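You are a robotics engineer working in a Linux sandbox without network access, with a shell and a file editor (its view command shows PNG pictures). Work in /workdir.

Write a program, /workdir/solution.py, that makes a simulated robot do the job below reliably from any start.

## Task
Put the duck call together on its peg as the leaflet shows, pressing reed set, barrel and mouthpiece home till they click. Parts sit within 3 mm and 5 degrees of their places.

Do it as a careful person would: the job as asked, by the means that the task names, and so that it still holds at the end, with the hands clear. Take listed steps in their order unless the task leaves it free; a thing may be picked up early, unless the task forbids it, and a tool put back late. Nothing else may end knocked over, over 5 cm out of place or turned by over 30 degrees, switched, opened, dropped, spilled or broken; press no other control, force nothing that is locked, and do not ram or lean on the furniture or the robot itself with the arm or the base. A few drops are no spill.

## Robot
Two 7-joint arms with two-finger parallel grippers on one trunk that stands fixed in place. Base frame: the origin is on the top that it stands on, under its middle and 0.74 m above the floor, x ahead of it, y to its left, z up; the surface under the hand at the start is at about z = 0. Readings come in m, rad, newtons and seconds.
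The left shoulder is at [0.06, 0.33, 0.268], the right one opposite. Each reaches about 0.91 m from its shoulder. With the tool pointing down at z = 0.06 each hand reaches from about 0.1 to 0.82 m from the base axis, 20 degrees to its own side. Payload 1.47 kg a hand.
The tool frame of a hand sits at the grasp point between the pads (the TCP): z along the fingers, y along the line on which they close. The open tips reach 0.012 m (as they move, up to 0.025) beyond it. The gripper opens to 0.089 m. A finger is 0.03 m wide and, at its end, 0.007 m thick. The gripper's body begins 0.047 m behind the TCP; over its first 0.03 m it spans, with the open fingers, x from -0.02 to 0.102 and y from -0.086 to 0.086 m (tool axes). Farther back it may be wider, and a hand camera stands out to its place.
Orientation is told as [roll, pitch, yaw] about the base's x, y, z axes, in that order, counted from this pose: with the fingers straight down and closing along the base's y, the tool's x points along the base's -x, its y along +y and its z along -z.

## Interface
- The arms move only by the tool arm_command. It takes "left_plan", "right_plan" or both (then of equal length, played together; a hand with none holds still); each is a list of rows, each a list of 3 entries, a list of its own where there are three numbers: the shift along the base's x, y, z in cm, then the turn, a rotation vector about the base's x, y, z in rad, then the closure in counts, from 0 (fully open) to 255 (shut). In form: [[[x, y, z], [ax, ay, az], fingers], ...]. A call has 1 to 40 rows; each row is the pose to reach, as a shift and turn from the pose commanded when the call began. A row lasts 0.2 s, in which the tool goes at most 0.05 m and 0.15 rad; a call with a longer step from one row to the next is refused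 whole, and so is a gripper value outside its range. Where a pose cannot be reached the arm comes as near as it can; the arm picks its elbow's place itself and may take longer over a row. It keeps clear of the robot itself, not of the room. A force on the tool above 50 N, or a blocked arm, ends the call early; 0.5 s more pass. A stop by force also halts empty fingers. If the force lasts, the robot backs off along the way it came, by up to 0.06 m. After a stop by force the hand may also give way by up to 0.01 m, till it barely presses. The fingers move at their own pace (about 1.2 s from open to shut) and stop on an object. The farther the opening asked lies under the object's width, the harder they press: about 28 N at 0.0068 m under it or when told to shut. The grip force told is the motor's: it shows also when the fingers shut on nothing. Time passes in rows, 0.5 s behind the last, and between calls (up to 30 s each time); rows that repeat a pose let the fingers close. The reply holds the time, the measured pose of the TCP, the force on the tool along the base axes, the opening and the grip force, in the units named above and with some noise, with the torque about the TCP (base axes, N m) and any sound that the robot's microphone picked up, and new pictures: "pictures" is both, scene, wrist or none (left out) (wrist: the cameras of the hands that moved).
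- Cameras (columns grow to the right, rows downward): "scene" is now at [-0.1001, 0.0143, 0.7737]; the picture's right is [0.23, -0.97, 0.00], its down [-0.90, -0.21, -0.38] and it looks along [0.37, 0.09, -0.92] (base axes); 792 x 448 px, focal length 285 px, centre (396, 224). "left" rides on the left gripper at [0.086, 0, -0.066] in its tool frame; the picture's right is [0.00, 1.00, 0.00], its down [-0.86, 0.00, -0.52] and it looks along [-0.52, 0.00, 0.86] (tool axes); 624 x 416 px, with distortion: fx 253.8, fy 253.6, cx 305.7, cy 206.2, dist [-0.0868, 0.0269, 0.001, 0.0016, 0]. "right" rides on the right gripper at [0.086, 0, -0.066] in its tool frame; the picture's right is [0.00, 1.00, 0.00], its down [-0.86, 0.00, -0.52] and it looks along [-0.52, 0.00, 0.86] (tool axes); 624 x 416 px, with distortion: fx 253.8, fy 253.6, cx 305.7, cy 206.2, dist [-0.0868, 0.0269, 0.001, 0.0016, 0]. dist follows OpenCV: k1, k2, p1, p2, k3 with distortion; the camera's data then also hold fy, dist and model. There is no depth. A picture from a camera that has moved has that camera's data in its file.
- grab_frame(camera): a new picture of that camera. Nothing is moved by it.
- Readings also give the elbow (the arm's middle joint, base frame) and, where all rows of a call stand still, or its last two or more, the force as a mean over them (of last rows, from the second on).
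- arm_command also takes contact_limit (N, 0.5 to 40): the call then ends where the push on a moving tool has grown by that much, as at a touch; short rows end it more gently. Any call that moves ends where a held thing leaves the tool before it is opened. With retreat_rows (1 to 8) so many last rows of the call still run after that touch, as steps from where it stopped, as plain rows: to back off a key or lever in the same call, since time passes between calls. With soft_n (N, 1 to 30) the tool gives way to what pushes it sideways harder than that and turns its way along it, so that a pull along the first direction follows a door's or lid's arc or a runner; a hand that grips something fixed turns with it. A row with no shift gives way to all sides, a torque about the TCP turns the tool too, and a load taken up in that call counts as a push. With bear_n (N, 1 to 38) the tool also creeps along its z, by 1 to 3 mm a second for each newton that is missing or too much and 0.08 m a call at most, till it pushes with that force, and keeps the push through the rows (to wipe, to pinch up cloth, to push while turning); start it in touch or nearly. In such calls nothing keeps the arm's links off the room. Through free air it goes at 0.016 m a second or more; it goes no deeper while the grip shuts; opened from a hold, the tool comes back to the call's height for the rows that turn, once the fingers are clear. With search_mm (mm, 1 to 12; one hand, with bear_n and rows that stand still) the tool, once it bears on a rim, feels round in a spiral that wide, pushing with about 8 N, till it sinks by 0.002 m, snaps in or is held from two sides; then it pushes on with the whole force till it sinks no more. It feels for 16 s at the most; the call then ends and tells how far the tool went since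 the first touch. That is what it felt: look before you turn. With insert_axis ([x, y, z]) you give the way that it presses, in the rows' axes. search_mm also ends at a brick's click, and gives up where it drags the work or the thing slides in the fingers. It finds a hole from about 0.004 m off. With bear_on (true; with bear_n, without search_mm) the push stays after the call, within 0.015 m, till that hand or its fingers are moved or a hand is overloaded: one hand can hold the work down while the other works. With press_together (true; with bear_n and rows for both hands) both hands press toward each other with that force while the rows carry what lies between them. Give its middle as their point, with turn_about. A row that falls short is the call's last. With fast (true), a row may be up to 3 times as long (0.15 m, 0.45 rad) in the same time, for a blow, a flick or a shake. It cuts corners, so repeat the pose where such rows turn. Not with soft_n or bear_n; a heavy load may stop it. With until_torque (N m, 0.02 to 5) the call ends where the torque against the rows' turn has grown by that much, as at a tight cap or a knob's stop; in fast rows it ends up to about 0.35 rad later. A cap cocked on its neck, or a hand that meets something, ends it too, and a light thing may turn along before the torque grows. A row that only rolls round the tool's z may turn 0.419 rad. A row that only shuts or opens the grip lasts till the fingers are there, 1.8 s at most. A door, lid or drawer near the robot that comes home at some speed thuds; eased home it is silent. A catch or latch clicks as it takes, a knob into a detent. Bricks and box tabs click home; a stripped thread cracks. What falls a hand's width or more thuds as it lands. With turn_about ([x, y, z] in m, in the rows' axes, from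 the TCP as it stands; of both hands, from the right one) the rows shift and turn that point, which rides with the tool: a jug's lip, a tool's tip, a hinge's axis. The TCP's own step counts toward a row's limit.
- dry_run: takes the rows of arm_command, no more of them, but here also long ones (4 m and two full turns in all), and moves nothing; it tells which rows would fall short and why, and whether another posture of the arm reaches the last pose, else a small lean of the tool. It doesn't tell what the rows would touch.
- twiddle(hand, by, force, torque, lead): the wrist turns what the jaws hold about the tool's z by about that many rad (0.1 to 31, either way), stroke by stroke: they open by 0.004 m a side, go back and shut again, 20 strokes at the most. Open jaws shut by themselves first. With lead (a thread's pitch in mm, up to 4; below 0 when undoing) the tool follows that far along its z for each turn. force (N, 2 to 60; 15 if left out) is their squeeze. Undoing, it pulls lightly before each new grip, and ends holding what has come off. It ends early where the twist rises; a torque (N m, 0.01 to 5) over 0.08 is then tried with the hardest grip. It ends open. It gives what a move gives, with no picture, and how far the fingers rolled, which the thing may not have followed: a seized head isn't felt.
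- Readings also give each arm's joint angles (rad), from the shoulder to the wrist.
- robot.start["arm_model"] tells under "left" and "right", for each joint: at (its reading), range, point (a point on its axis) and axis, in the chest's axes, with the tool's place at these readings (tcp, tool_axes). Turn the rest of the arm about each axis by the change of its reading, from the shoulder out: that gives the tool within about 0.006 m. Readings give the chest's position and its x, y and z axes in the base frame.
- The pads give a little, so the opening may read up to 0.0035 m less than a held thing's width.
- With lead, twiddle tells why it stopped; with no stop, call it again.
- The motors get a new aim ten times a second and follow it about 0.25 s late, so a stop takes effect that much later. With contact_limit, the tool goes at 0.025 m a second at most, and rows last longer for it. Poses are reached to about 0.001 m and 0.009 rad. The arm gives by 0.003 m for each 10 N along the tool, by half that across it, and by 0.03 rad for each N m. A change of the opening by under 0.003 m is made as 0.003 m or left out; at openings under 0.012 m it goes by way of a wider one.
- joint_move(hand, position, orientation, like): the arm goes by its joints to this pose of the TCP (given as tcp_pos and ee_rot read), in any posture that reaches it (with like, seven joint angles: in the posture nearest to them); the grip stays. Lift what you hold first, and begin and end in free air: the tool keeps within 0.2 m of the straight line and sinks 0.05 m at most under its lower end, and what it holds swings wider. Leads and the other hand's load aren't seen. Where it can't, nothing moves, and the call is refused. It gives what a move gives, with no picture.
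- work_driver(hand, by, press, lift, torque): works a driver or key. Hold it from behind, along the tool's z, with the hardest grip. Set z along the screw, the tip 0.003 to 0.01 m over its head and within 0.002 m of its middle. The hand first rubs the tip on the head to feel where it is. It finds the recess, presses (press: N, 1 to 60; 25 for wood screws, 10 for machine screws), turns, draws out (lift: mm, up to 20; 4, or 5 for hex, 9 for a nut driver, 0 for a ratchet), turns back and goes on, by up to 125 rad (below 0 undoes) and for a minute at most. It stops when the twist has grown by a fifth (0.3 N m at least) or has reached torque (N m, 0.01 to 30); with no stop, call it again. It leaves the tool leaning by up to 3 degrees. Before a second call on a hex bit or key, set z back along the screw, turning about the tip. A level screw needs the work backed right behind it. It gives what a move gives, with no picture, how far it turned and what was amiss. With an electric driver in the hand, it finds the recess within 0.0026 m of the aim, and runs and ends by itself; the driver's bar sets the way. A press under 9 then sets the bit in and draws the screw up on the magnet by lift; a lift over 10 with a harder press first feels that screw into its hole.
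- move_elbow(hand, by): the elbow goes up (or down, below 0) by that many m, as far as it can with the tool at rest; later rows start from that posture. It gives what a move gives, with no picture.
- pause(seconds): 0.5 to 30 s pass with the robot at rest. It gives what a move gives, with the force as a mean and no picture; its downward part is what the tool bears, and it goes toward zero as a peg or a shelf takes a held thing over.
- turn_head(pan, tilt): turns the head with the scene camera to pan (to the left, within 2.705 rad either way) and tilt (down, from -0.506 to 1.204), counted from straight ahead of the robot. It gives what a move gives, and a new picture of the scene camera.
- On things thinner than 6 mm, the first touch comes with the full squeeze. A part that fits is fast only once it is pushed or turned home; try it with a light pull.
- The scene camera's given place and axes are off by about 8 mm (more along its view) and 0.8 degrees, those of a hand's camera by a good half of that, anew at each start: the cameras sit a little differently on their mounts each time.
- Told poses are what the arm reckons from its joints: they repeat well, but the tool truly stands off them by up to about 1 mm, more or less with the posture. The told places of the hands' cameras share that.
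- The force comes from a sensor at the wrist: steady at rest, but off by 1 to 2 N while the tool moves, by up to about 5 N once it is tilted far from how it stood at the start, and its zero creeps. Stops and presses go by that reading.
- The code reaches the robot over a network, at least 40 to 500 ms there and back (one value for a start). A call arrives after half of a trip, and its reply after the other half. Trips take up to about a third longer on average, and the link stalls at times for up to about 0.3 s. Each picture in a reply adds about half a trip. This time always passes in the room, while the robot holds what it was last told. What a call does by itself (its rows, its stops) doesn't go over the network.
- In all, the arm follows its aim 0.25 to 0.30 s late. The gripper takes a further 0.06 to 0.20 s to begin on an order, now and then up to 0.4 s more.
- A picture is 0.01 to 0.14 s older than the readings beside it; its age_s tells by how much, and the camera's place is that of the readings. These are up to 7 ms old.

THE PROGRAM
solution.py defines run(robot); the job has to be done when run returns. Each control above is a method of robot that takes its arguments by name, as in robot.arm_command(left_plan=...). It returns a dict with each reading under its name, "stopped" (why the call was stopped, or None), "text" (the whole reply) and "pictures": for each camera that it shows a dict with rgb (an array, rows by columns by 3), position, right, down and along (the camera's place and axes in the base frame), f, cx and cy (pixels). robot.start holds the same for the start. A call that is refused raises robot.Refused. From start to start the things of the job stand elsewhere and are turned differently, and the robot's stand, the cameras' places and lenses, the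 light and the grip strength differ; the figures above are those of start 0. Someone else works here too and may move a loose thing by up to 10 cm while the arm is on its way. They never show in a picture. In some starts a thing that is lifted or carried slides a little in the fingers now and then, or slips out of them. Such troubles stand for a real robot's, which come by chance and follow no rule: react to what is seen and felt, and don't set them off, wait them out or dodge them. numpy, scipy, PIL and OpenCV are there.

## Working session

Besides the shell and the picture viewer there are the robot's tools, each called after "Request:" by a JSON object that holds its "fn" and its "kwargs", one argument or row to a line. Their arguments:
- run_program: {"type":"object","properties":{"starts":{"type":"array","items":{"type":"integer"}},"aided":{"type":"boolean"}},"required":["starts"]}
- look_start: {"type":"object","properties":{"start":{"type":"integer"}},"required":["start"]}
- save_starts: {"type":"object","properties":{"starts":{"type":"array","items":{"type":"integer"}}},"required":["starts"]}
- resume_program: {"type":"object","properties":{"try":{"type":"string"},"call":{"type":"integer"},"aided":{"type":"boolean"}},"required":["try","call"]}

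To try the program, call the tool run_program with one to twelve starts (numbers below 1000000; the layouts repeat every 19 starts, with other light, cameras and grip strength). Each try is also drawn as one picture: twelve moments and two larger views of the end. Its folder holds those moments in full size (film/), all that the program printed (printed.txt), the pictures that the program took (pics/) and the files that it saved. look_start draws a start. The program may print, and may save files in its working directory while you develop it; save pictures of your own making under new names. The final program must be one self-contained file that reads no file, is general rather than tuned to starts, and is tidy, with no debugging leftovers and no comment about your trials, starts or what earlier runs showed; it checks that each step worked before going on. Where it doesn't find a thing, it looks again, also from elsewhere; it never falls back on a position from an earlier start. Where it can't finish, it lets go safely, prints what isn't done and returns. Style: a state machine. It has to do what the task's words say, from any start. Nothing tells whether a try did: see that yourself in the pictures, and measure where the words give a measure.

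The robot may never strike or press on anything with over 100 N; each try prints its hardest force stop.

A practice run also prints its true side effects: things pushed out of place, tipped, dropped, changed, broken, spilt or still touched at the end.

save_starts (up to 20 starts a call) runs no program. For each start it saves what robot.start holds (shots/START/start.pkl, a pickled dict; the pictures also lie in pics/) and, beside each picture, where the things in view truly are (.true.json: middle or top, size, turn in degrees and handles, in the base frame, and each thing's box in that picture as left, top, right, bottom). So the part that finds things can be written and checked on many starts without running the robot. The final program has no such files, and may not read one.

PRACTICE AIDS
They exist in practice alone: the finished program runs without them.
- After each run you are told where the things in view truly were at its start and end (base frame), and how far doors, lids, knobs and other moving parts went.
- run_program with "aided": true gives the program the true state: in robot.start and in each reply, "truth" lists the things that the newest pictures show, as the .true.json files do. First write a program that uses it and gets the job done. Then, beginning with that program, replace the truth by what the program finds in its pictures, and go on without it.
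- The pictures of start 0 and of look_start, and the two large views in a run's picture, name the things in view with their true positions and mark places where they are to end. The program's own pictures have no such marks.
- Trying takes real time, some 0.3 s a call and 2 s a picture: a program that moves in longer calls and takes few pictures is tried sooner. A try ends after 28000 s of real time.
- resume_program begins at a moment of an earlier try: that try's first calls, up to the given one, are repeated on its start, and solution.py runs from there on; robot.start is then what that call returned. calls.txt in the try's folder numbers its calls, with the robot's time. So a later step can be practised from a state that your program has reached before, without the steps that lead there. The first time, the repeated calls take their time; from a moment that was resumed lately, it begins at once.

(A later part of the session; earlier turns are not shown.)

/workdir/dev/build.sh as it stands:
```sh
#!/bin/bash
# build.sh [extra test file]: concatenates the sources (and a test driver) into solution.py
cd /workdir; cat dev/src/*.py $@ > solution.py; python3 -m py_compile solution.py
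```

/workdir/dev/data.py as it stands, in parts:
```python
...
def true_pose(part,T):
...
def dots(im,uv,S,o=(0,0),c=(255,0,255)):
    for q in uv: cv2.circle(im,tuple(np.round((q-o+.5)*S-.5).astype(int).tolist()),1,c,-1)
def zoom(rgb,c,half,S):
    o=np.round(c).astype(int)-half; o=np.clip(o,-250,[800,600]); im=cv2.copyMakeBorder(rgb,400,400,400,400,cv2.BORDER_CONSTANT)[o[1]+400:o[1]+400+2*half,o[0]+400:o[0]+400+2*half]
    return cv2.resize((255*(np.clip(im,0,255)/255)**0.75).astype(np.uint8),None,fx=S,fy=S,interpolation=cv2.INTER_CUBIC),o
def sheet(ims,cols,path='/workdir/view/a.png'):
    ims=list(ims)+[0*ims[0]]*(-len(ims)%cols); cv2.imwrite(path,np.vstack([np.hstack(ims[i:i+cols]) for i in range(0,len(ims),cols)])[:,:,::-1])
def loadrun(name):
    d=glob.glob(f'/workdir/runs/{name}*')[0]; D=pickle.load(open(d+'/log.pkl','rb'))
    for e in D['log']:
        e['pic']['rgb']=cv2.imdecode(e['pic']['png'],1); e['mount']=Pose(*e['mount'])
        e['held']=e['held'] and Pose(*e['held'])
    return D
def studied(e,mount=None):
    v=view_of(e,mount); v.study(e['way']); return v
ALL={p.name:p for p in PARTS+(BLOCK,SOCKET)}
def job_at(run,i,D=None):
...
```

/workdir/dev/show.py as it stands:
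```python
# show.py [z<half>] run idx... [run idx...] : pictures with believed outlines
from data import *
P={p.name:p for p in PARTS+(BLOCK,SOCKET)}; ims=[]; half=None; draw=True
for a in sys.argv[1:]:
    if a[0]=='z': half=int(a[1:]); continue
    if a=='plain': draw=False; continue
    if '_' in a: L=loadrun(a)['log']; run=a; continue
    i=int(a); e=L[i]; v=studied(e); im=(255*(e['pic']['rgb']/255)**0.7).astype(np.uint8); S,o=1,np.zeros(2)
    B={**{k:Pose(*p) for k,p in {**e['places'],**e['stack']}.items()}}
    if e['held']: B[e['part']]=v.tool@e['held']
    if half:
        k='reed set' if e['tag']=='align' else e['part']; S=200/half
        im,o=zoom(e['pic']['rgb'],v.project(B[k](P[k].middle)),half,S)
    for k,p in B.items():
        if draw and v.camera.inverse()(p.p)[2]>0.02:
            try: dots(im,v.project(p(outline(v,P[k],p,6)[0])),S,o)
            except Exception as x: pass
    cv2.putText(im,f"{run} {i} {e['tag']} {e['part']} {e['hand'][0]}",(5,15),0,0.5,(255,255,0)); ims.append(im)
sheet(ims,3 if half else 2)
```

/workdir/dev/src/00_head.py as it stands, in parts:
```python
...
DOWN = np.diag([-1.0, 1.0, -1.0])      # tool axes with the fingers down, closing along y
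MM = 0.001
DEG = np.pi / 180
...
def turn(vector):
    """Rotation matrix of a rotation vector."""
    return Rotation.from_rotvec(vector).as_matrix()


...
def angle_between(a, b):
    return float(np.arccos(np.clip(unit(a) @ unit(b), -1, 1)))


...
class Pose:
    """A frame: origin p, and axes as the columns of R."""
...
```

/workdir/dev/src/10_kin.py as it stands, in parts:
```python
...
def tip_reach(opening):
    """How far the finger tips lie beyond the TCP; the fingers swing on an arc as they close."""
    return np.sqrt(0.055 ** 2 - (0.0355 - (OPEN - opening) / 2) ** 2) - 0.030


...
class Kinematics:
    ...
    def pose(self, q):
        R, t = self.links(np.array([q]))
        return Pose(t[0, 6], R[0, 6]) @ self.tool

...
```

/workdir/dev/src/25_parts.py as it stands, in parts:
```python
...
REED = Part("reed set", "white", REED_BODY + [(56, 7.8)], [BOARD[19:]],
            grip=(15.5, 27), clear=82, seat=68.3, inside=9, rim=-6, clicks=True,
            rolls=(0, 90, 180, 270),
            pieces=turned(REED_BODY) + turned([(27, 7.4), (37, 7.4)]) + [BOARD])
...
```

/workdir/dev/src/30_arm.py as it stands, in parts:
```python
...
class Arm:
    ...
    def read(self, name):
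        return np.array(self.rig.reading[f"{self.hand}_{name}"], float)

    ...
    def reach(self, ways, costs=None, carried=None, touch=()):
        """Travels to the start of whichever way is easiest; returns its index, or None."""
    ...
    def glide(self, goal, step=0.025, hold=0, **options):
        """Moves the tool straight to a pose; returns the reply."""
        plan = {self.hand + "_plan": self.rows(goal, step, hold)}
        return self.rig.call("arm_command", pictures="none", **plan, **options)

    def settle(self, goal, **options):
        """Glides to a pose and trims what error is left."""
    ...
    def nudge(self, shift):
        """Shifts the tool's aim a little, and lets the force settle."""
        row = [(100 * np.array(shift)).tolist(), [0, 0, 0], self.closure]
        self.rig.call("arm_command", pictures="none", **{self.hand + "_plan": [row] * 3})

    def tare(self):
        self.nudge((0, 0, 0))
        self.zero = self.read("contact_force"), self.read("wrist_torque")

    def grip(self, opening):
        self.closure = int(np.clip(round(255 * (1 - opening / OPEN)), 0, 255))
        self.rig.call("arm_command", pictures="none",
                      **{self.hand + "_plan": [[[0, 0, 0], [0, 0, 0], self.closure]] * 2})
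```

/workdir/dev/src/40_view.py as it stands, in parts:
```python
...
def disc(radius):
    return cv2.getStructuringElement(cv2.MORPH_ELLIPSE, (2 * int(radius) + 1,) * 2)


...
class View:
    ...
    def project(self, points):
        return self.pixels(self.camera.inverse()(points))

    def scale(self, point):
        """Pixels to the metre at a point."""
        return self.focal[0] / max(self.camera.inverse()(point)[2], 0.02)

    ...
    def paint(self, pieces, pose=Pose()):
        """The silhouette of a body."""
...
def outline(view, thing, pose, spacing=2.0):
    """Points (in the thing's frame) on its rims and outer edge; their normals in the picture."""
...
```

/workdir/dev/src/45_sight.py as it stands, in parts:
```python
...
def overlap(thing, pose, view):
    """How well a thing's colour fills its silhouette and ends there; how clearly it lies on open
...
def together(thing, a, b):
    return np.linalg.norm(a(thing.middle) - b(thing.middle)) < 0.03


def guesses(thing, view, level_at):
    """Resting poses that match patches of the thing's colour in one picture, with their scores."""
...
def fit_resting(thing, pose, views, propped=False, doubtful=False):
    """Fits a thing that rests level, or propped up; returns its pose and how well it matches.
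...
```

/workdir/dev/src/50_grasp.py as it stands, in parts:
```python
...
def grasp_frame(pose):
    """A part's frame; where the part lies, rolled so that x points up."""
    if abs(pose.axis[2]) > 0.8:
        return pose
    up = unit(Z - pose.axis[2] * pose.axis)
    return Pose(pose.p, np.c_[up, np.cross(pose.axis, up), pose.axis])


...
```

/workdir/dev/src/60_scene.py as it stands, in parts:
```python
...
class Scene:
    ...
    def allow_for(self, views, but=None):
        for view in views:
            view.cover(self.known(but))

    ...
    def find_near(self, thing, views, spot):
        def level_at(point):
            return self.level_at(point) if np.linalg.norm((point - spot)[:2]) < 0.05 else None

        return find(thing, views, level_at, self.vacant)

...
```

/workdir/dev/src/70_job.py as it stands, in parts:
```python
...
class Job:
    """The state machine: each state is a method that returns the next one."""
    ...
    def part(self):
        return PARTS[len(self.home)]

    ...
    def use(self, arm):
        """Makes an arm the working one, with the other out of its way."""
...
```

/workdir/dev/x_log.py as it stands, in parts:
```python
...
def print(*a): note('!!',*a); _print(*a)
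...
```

Request:
{"fn": "resume_program", "kwargs": {
  "try": "029_start109",
  "call": 213,
  "aided": true
}}

```text
start 109: the program ran to its end; ended at 399 s after 17 calls; force stops 0; side effects: none; picture: runs/030_start109/film.png
truly, at the start (base frame, m): call insert middle [0.308, 0.113, 0.032], turned 119.0 degrees; brass band middle [0.379, -0.025, 0.006], turned -174.0 degrees; reed set middle [0.201, 0.104, 0.008], turned -102.0 degrees; call barrel middle [0.236, -0.175, 0.016], turned -103.0 degrees; mouthpiece middle [0.101, 0.038, 0.014], turned 167.0 degrees; leaflet middle [0.563, -0.075, 0.133], turned -89.0 degrees; new impeller middle [0.23, 0.34, 0.012], turned -90.0 degrees; pump cover middle [0.27, 0.51, 0.139], turned -90.0 degrees; leaflet middle [0.539, 0.51, 0.133], turned -90.0 degrees
truly, at the end (base frame, m): call insert middle [0.25, -0.09, 0.051], turned 167.0 degrees; brass band middle [0.379, -0.025, 0.006], turned -174.0 degrees; reed set middle [0.25, -0.09, 0.096], turned -90.0 degrees; call barrel middle [0.236, -0.175, 0.016], turned -103.0 degrees; mouthpiece middle [0.101, 0.038, 0.014], turned 167.0 degrees; leaflet middle [0.19, -0.861, 0.133], turned 0.0 degrees; leaflet middle [0.563, -0.075, 0.133], turned -89.0 degrees
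['chest position', 'chest axes', 'arm_model']
[ 220.6 -171.8   41.6] [ 0.1  0.1 -0.3] [-10. -20.   0.] False
[ 220.3 -171.8   40.8] [ 0.1  0.2 -0.1] [-20.  10. -10.] False
[ 220.6 -171.7   39.5] [ 0.   0.3 -0.2] [-30. -10. -20.] False
[ 220.3 -171.7   38.5] [ 0.1  0.3 -0.1] [-30.  10. -20.] False
[ 220.4 -171.8   37.5] [ 0.1  0.2 -0.2] [-10.   0. -10.] False
[ 220.6 -171.6   36.5] [ 0.2  0.1 -0.1] [ 0. 10.  0.] False
[ 220.6 -171.7   35.3] [ 0.1  0.  -0.1] [0. 0. 0.] False
[ 220.5 -172.    34.9] [0.  0.  0.9] [40.  0. 10.] False
[ 220.4 -172.    34.8] [0.  0.1 2.6] [100. -10.  10.] False
[ 220.4 -172.2   34.8] [-0.2  0.9  4.6] [170. -40.  20.] False
[ 220.4 -172.4   34.7] [-0.4  1.8  6.6] [250. -50.  10.] False
[ 220.4 -172.3   34.7] [-0.6  1.2  8.2] [290. -70.  30.] False
[ 220.4 -172.4   34.6] [-0.7  1.8  9.8] [340. -90.  20.] False
[ 220.6 -171.8   79.4] [ 0.1  0.1 -0.4] [-10. -20. -20.] False
```

```bash
cd /workdir && cat > dev/x_probe.py <<'E'


def run(robot):
    np.set_printoptions(precision=1,suppress=True,linewidth=200)
    J=Job(robot); a=J.rig.arms['right']; J.use(a); a.grip(0.04); w=a.opening; tip=tip_reach(w); print('w',w*1e3,'tip',tip*1e3)
    P=lambda x,d,h:Pose((x,-0.041+w/2+d*MM,tip+h*MM),DOWN)
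    a.reach([[P(0.25,10,150),P(0.25,10,30)]])
    def probe(x,d):
        a.settle(P(x,d,21)); a.tare(); r=a.glide(P(x,d,-1),step=0.001,contact_limit=2.5); a.nudge((0,0,0))
        print(f'x{(x-0.25)*1e3:.0f} d{(a.pose.p[1]+0.041-w/2)*1e3:.1f} below top {18-(a.pose.p[2]-tip)*1e3:.1f}',a.force)
        a.settle(P(x,d,21))
    for d in (4,6.5,8,9.5,11,12.5,14,16,18): probe(0.25,d)
    for x in (0.287,0.291,0.294,0.297): probe(x,9.5)
    a.settle(P(0.25,10,150))
E
sh dev/build.sh dev/x_probe.py; grep -v "nudge\|push" runs/029_start105/full.txt | grep -B6 -A12 '!! pick' | cut -c1-200
```

```text
[176s cpu28] seek reed set left
[176s cpu28] approach reed set left
   pic 14
   update reed [189. -17.   8.] z-0.0 d[ 0.5  0.7 -0.2] 1deg | band [229. -83.   6.] z1.0 d[-0.1  0.1 -0. ] 0deg
   grasp (90, 1) wide 24 cost 1.0
[183s cpu30] pick reed set left
!! pick: a move was stopped: stopped in row 13 (left hand): the force on the tool changed by as much as was asked; the commanded pose now lies on the row's line, as far along as the tool got
[186s cpu30] recover reed set left
[192s cpu30] seek reed set left
[192s cpu30] approach reed set left
   pic 15
   update reed [188. -17.   8.] z-0.0 d[ 0.4  0.6 -0.2] 0deg | band [229. -83.   6.] z1.0 d[-0.1  0.3 -0. ] 0deg
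   grasp (90, 1) wide 24 cost 1.0
[198s cpu32] pick reed set left
   pic 16
[209s cpu32] carry reed set left
   pic 17 held err d[ 0.2  0.3 -0.1] 0deg w 15.1
[223s cpu32] fit_on reed set left
   heard snap
```

Request:
{"fn": "run_program", "kwargs": {
  "starts": [109],
  "aided": true
}}

```text
start 109: the program ran to its end; ended at 191 s after 120 calls; force stops 0; side effects: none; picture: runs/031_start109/film.png
truly, at the start (base frame, m): call insert middle [0.308, 0.113, 0.032], turned 119.0 degrees; brass band middle [0.379, -0.025, 0.006], turned -174.0 degrees; reed set middle [0.201, 0.104, 0.008], turned -102.0 degrees; call barrel middle [0.236, -0.175, 0.016], turned -103.0 degrees; mouthpiece middle [0.101, 0.038, 0.014], turned 167.0 degrees; leaflet middle [0.563, -0.075, 0.133], turned -89.0 degrees; new impeller middle [0.23, 0.34, 0.012], turned -90.0 degrees; pump cover middle [0.27, 0.51, 0.139], turned -90.0 degrees; leaflet middle [0.539, 0.51, 0.133], turned -90.0 degrees
truly, at the end (base frame, m): call insert middle [0.308, 0.113, 0.032], turned 119.0 degrees; brass band middle [0.379, -0.025, 0.006], turned -174.0 degrees; reed set middle [0.201, 0.104, 0.008], turned -102.0 degrees; call barrel middle [0.236, -0.175, 0.016], turned -103.0 degrees; mouthpiece middle [0.101, 0.038, 0.014], turned 167.0 degrees; pump cover middle [0.27, 0.51, 0.139], turned -90.0 degrees; leaflet middle [0.563, -0.075, 0.133], turned -89.0 degrees; scrap tray middle [0.32, 0.71, 0.011], turned -90.0 degrees; leaflet middle [0.539, 0.51, 0.133], turned -90.0 degrees; new impeller middle [0.23, 0.34, 0.012], turned -90.0 degrees
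w 40.0 tip 23.86826524030638
x0 d3.6 below top -1.3 [-0.1 -0.1  0.2]
x0 d6.6 below top -1.4 [-0.1  0.2  0.4]
x0 d8.5 below top 0.4 [-0.3  0.6 -0.1]
x0 d9.5 below top 6.3 [-0.1 -0.1  0.4]
x0 d11.4 below top 6.3 [-0.3 -0.2  0.2]
x0 d12.3 below top 6.7 [ 0.1 -0.1  0.4]
x0 d14.4 below top 6.5 [0.  0.  0.5]
x0 d16.6 below top 17.5 [-0.1 -0.1  0.4]
x0 d18.2 below top 17.5 [0.  0.  0.6]
x37 d9.6 below top 6.8 [0.3 0.1 0.4]
x41 d10.2 below top 9.1 [ 2.2 -0.3  0.8]
x44 d9.7 below top 11.4 [ 0.1 -0.1  0.1]
x47 d9.5 below top 11.7 [-0.4  0.1  0.2]
```

```bash
cd /workdir; cd dev; python3 show.py 029_start106 14 13 10 7
```

```text
(no output)
```

View /workdir/view/a.png

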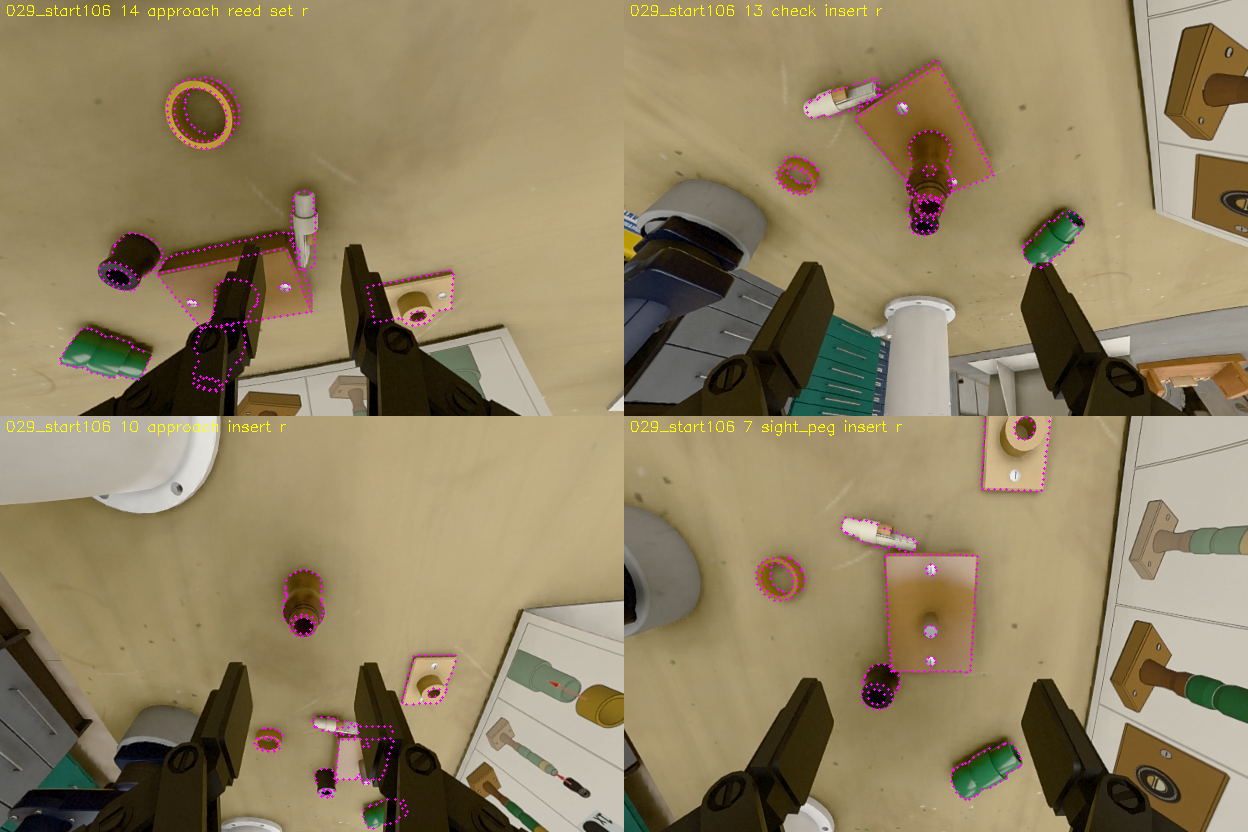

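```bash
cd /workdir/dev && cat > t32.py <<'E'
from data import *
run=sys.argv[1]; D=loadrun(run); part=ALL[sys.argv[2]]; ims=[]
for i in map(int,sys.argv[3:]):
    e=D['log'][i]; J=job_at(run,i,D); sc=J.scene; v=studied(e); P=sc.places.get(part) or true_pose(part,e['truth'])
    sc.allow_for([v],but=part); Q,s=fit_resting(part,P,[v]); print(i,'score',round(s,2),'overlap',np.round(overlap(part,Q,v),2),'near',round(sc.find_near(part,[v],P(part.middle))[1],2))
    c=v.project(Q(part.middle)); half=int(0.045*v.scale(Q.p)); S=150/half
    for im in (e['pic']['rgb'],np.dstack([255*v.colours[part.colour]]*3),np.dstack([255*v.colours[part.colour],255*v.hidden,255*v.ground])):
        z,o=zoom(np.uint8(im),c,half,S); z=cv2.resize(z,(300,300)); dots(z,v.project(Q(outline(v,part,Q,4)[0])),S,o); ims.append(z)
    m=cv2.erode(v.paint(part.pieces,Q),disc(1))>0; r,g,b=v.tone[m].T; print('  g',np.percentile(g,(10,50,90)),'red',np.percentile(r-g-0.06*(1-g),(10,50,90)),'blue',np.percentile(b-g+0.3*(1-g),(10,50,90)))
sheet(ims,3 if len(ims)<9 else 6)
E
python3 t32.py 029_start106 "reed set" 14 7; grep -v "nudge\|push" ../runs/029_start108/full.txt | cut -c1-150 | grep -v "^   pic [0-9]*$" | sed -n 14,60p
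```

```text
14 score 0.5 overlap [0.67 1.   1.  ] near 0.48
  g [0.735 1.103 1.319] red [-0.123 -0.097  0.012] blue [-0.033  0.277  0.35 ]
7 score 0.52 overlap [0.75 1.   1.  ] near 0.75
  g [0.838 1.407 1.762] red [-0.151 -0.118 -0.011] blue [0.061 0.322 0.383]
[207s cpu24] check insert right
   on stack [-0.4  0.6  0.1] tilt 0.3 yaw 1.2 0.7 d[ 0.3  1.1 -0.4] 0deg [([0.25, 0.159, 0.051], 155.0, 0)]
[213s cpu24] seek reed set right
[213s cpu24] approach reed set right
   update reed [268. -17.   8.] z-0.0 d[ 0.6 -0.5 -0.2] 1deg
   grasp (80, 1) wide 38 cost 0.0
[237s cpu28] pick reed set left
[251s cpu28] carry reed set left
   pic 16 held err d[ 0.7  0.5 -0.6] 2deg w 15.7
[274s cpu29] fit_on reed set left
   heard snap
[314s cpu29] check reed set left
   on stack [0.1 0.3 0.9] tilt 1.2 yaw -90.1 0.47 d[ 0.9 -0.5  1.2] 1deg [([0.25, 0.161, 0.096], -2.0, 0)]
   on stack [-0.2  0.4 -0.2] tilt 1.4 yaw -92.8 0.48 d[ 0.4 -0.3  0.1] 1deg [([0.25, 0.161, 0.096], -2.0, 0)]
   on stack [-0.2  0.4  0.1] tilt 1.1 yaw -92.4 0.51 d[ 0.4 -0.5  0.4] 1deg [([0.25, 0.161, 0.096], -2.0, 0)]
[335s cpu30] align barrel left
   on stack [-0.1  0.5  0.7] tilt 1.0 yaw -92.4 0.68 d[ 0.5 -0.4  0.9] 1deg [([0.25, 0.161, 0.096], -2.0, 0)]
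[380s cpu31] align barrel left
   on stack [ 0.1  0.3 -0.1] tilt 0.6 yaw -178.9 0.62 d[ 0.7 -0.8  0.2] 1deg [([0.25, 0.161, 0.096], -89.0, 0)]
[391s cpu32] seek barrel left
[391s cpu32] approach barrel left
   update barr [154. 197.  16.] z-0.0 d[0.6 0.1 0.2] 3deg
   grasp None wide 89 cost 0.0
[410s cpu33] pick barrel right
[424s cpu34] set_down barrel right
   update barr [139. 200.  16.] z0.0 d[-0.3 -0.4  0.2] 1deg | band [ 32. 143.   6.] z1.0 d[ 0.3  0.4 -0. ] 0deg
[464s cpu34] seek barrel right
[464s cpu34] approach barrel right
   update barr [139. 199.  16.] z0.0 d[ 0.3 -0.5  0.2] 1deg | band [ 32. 143.   6.] z1.0 d[ 0.4  0.4 -0. ] 0deg
   grasp None wide 89 cost 0.0
[471s cpu36] pick barrel right
[485s cpu36] set_down barrel right
   update barr [140. 201.  16.] z-0.0 d[-0.4  0.6  0.2] 0deg | band [ 32. 144.   6.] z1.0 d[ 0.3  0.8 -0. ] 0deg
[524s cpu37] seek barrel right
[524s cpu37] approach barrel right
   update barr [140. 200.  16.] z-0.0 d[0.4 0.2 0.2] 0deg | band [ 32. 144.   6.] z1.0 d[ 0.5  0.5 -0. ] 0deg
   grasp None wide 89 cost 0.0
[531s cpu38] pick barrel right
[547s cpu38] set_down barrel right
   update barr [139. 200.  16.] z0.0 d[-0.8 -0.1  0.2] 0deg | band [ 32. 143.   6.] z1.0 d[ 0.2  0.5 -0. ] 0deg
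[587s cpu39] seek barrel right
[587s cpu39] approach barrel right
   update barr [140. 200.  16.] z0.0 d[-0.1 -0.   0.2] 1deg | band [ 33. 144.   6.] z1.0 d[ 0.6  0.5 -0. ] 0deg
   grasp None wide 89 cost 0.0
[593s cpu41] pick barrel right
[607s cpu41] set_down barrel right
   update barr [141. 200.  16.] z0.0 d[-0.5 -0.4  0.2] 1deg | band [ 33. 143.   6.] z1.0 d[ 0.6  0.5 -0. ] 0deg
```

View /workdir/view/a.png

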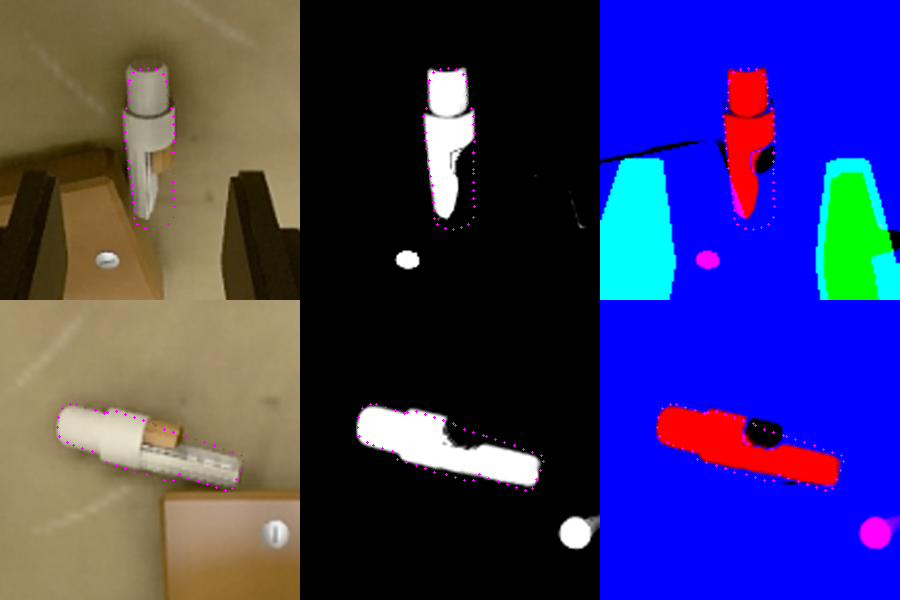

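```bash
cd /workdir/dev && grep -v "nudge\|push" ../runs/029_start108/full.txt | cut -c1-110 | grep  "grasp\|update barr\|fit_on\|DRY\|REF" | sed -n 4,60p | awk '{printf "%s | ", substr($0,4,42)} END{print ""}'; cat > t33.py <<'E'
from data import *
run='029_start106'; D=loadrun(run); part=REED
for i in (14,7,13):
    e=D['log'][i]; J=job_at(run,i,D); sc=J.scene; v=studied(e); P=sc.places[part]; sc.allow_for([v],but=part)
    G=grasp_frame(P); out=[]
    for roll in range(0,360,45):
        Q,s=fit_resting(part,G@Pose(R=turn(Z*roll*DEG)),[v]); out.append(f'{roll}:{s:.2f}({np.arctan2(*(grasp_frame(Q).R.T@Q.R[:,0])[1::-1])/DEG:.0f})')
    print(i,*out)
    print([(round(s,2),round(np.arctan2(*(grasp_frame(Q).R.T@Q.R[:,0])[1::-1])/DEG),round(angle_between(Q.axis,P.axis)/DEG)) for s,Q in guesses(part,v,sc.level_at) if together(part,P,Q)])
E
python3 t33.py
```

```text
4s cpu29] fit_on reed set left | update barr [154. 197.  16.] z-0.0 d[0.6 0 | grasp None wide 89 cost 0.0 | update barr [139. 200.  16.] z0.0 d[-0.3 - | update barr [139. 199.  16.] z0.0 d[ 0.3 - | grasp None wide 89 cost 0.0 | update barr [140. 201.  16.] z-0.0 d[-0.4  | update barr [140. 200.  16.] z-0.0 d[0.4 0 | grasp None wide 89 cost 0.0 | update barr [139. 200.  16.] z0.0 d[-0.8 - | update barr [140. 200.  16.] z0.0 d[-0.1 - | grasp None wide 89 cost 0.0 | update barr [141. 200.  16.] z0.0 d[-0.5 - | update barr [142. 199.  16.] z0.0 d[ 0.2 - | grasp None wide 89 cost 0.0 | update barr [139. 201.  16.] z0.0 d[-0.6 - | update barr [140. 200.  16.] z0.0 d[ 0.1 - | grasp None wide 89 cost 0.0 | update barr [140. 200.  16.] z-0.0 d[-0.5  | update barr [140. 200.  16.] z0.0 d[0.3 0. | grasp None wide 89 cost 0.0 | update barr [140. 200.  16.] z0.0 d[ 0.1 - | update barr [140. 200.  16.] z-0.0 d[ 0.1  | grasp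 None wide 89 cost 0.0 | update barr [140. 200.  16.] z0.0 d[-0.2 - | update barr [140. 200.  16.] z-0.0 d[-0.3  | grasp None wide 89 cost 0.0 | update barr [139. 200.  16.] z-0.0 d[0.3 0 | update barr [140. 200.  16.] z-0.0 d[ 0.5  | grasp (75, -1) wide 54 cost 0.0 | 0s cpu56] fit_on barrel right | grasp (0, 1) wide 57 cost 0.0 | 82s cpu60] fit_on band right | grasp (0, 1) wide 54 cost 0.0 | 84s cpu64] fit_on mouthpiece right | 
14 0:0.54(-20) 45:0.55(20) 90:0.49(135) 135:0.50(146) 180:0.51(166) 225:0.58(-97) 270:0.61(-81) 315:0.57(-80)
[(np.float64(0.71), 90, 7), (np.float64(0.68), 90, 173), (np.float64(0.67), 0, 7), (np.float64(0.67), 180, 173), (np.float64(0.65), 0, 173), (np.float64(0.63), 180, 7), (np.float64(0.6), -90, 7), (np.float64(0.56), -90, 173), (np.float64(0.4), 0, 173)]
7 0:0.69(-68) 45:0.49(51) 90:0.53(109) 135:0.47(139) 180:0.51(174) 225:0.75(-109) 270:0.71(-112) 315:0.71(-72)
[(np.float64(0.77), 90, 1), (np.float64(0.7), 90, 179), (np.float64(0.69), 0, 179), (np.float64(0.69), 180, 1), (np.float64(0.69), 0, 1), (np.float64(0.68), 180, 179), (np.float64(0.6), -90, 1), (np.float64(0.58), -90, 179), (np.float64(0.77), 90, 1), (np.float64(0.7), 90, 179), (np.float64(0.69), 0, 1), (np.float64(0.69), 180, 1), (np.float64(0.69), 0, 179), (np.float64(0.67), 180, 179), (np.float64(0.6), -90, 1), (np.float64(0.57), -90, 21), (np.float64(0.45), -90, 1), (np.float64(0.42), 90, 1), (np.float64(0.38), 90, 179), (np.float64(0.38), -90, 179), (np.float64(0.41), 180, 179), (np.float64(0.4), 0, 179), (np.float64(0.36), -90, 159), (np.float64(0.4), 0, 1)]
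13 0:0.55(4) 45:0.52(23) 90:0.58(131) 135:0.59(136) 180:0.64(-126) 225:0.65(-125) 270:0.65(-80) 315:0.67(-80)
[(np.float64(0.71), 90, 7), (np.float64(0.68), 90, 173), (np.float64(0.65), 180, 7), (np.float64(0.65), 0, 173), (np.float64(0.65), 0, 7), (np.float64(0.63), 180, 173), (np.float64(0.58), -90, 7), (np.float64(0.57), -90, 173), (np.float64(0.71), 90, 7), (np.float64(0.68), 90, 173), (np.float64(0.65), 180, 7), (np.float64(0.64), 0, 173), (np.float64(0.65), 0, 7), (np.float64(0.63), 180, 173), (np.float64(0.58), -90, 7), (np.float64(0.54), -90, 15)]
```

```bash
cd /workdir && python3 - <<'E'
s=open('dev/x_probe.py').read()
s=s.replace("    for d in (4,6.5,8,9.5,11,12.5,14,16,18): probe(0.25,d)\n    for x in (0.287,0.291,0.294,0.297): probe(x,9.5)\n","""    for x in (0.291,0.2935,0.297):
        for d in (11,12.5,14.5): probe(x,d)
    a.settle(P(0.25,10,70))
    def peg(x,d):
        Q=lambda h:Pose((x,-0.09+0.0042+w/2+d*MM,tip+h*MM),DOWN)
        a.settle(Q(50)); a.tare(); r=a.glide(Q(20),step=0.001,contact_limit=2.5); a.nudge((0,0,0))
        print(f'peg x{(x-0.25)*1e3:.0f} d{(a.pose.p[1]+0.09-0.0042-w/2)*1e3:.1f} below top {46-(a.pose.p[2]-tip)*1e3:.1f}',a.force); a.settle(Q(50))
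    for x,d in ((0.25,12),(0.25,16),(0.25,19),(0.263,11),(0.263,14)): peg(x,d)
""")
open('dev/x_probe.py','w').write(s)
E
sh dev/build.sh dev/x_probe.py
```

```text
(no output)
```

Request:
{"fn": "run_program", "kwargs": {
  "starts": [109],
  "aided": true
}}

```text
start 109: the program ran to its end; ended at 211 s after 119 calls; force stops 0; side effects: none; picture: runs/032_start109/film.png
truly, at the start (base frame, m): call insert middle [0.308, 0.113, 0.032], turned 119.0 degrees; brass band middle [0.379, -0.025, 0.006], turned -174.0 degrees; reed set middle [0.201, 0.104, 0.008], turned -102.0 degrees; call barrel middle [0.236, -0.175, 0.016], turned -103.0 degrees; mouthpiece middle [0.101, 0.038, 0.014], turned 167.0 degrees; leaflet middle [0.563, -0.075, 0.133], turned -89.0 degrees; new impeller middle [0.23, 0.34, 0.012], turned -90.0 degrees; pump cover middle [0.27, 0.51, 0.139], turned -90.0 degrees; leaflet middle [0.539, 0.51, 0.133], turned -90.0 degrees
truly, at the end (base frame, m): call insert middle [0.308, 0.113, 0.032], turned 119.0 degrees; brass band middle [0.379, -0.025, 0.006], turned -174.0 degrees; reed set middle [0.201, 0.104, 0.008], turned -102.0 degrees; call barrel middle [0.236, -0.175, 0.016], turned -103.0 degrees; mouthpiece middle [0.101, 0.038, 0.014], turned 167.0 degrees; pump cover middle [0.27, 0.51, 0.139], turned -90.0 degrees; leaflet middle [0.563, -0.075, 0.133], turned -89.0 degrees; scrap tray middle [0.32, 0.71, 0.011], turned -90.0 degrees; leaflet middle [0.539, 0.51, 0.133], turned -90.0 degrees; new impeller middle [0.23, 0.34, 0.012], turned -90.0 degrees
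w 40.0 tip 23.86826524030638
x41 d11.0 below top 9.0 [ 0.  -0.1 -0.2]
x41 d12.5 below top 8.9 [2.4 0.4 0.8]
x41 d14.7 below top 8.9 [ 0.4  0.2 -0.3]
x43 d10.8 below top 11.7 [-0.1 -0.1  0.3]
x43 d12.7 below top 11.5 [ 0.1 -0.1  0.5]
x43 d14.3 below top 11.8 [ 0.1 -0.2  0.1]
x47 d12.0 below top 11.3 [ 0.2 -0.2  0.3]
x47 d12.6 below top 11.7 [ 0.2 -0.1  0.3]
x47 d14.7 below top 11.5 [0.  0.  0.3]
peg x0 d12.2 below top 6.5 [-0.3 -0.4  0.2]
peg x0 d16.1 below top 10.8 [ 0.   0.4 -0.1]
peg x0 d19.1 below top 25.9 [0.3 0.2 0. ]
peg x13 d11.2 below top 25.5 [0.2 0.1 0.4]
peg x13 d13.8 below top 25.6 [-0.3  0.2  0.1]
```

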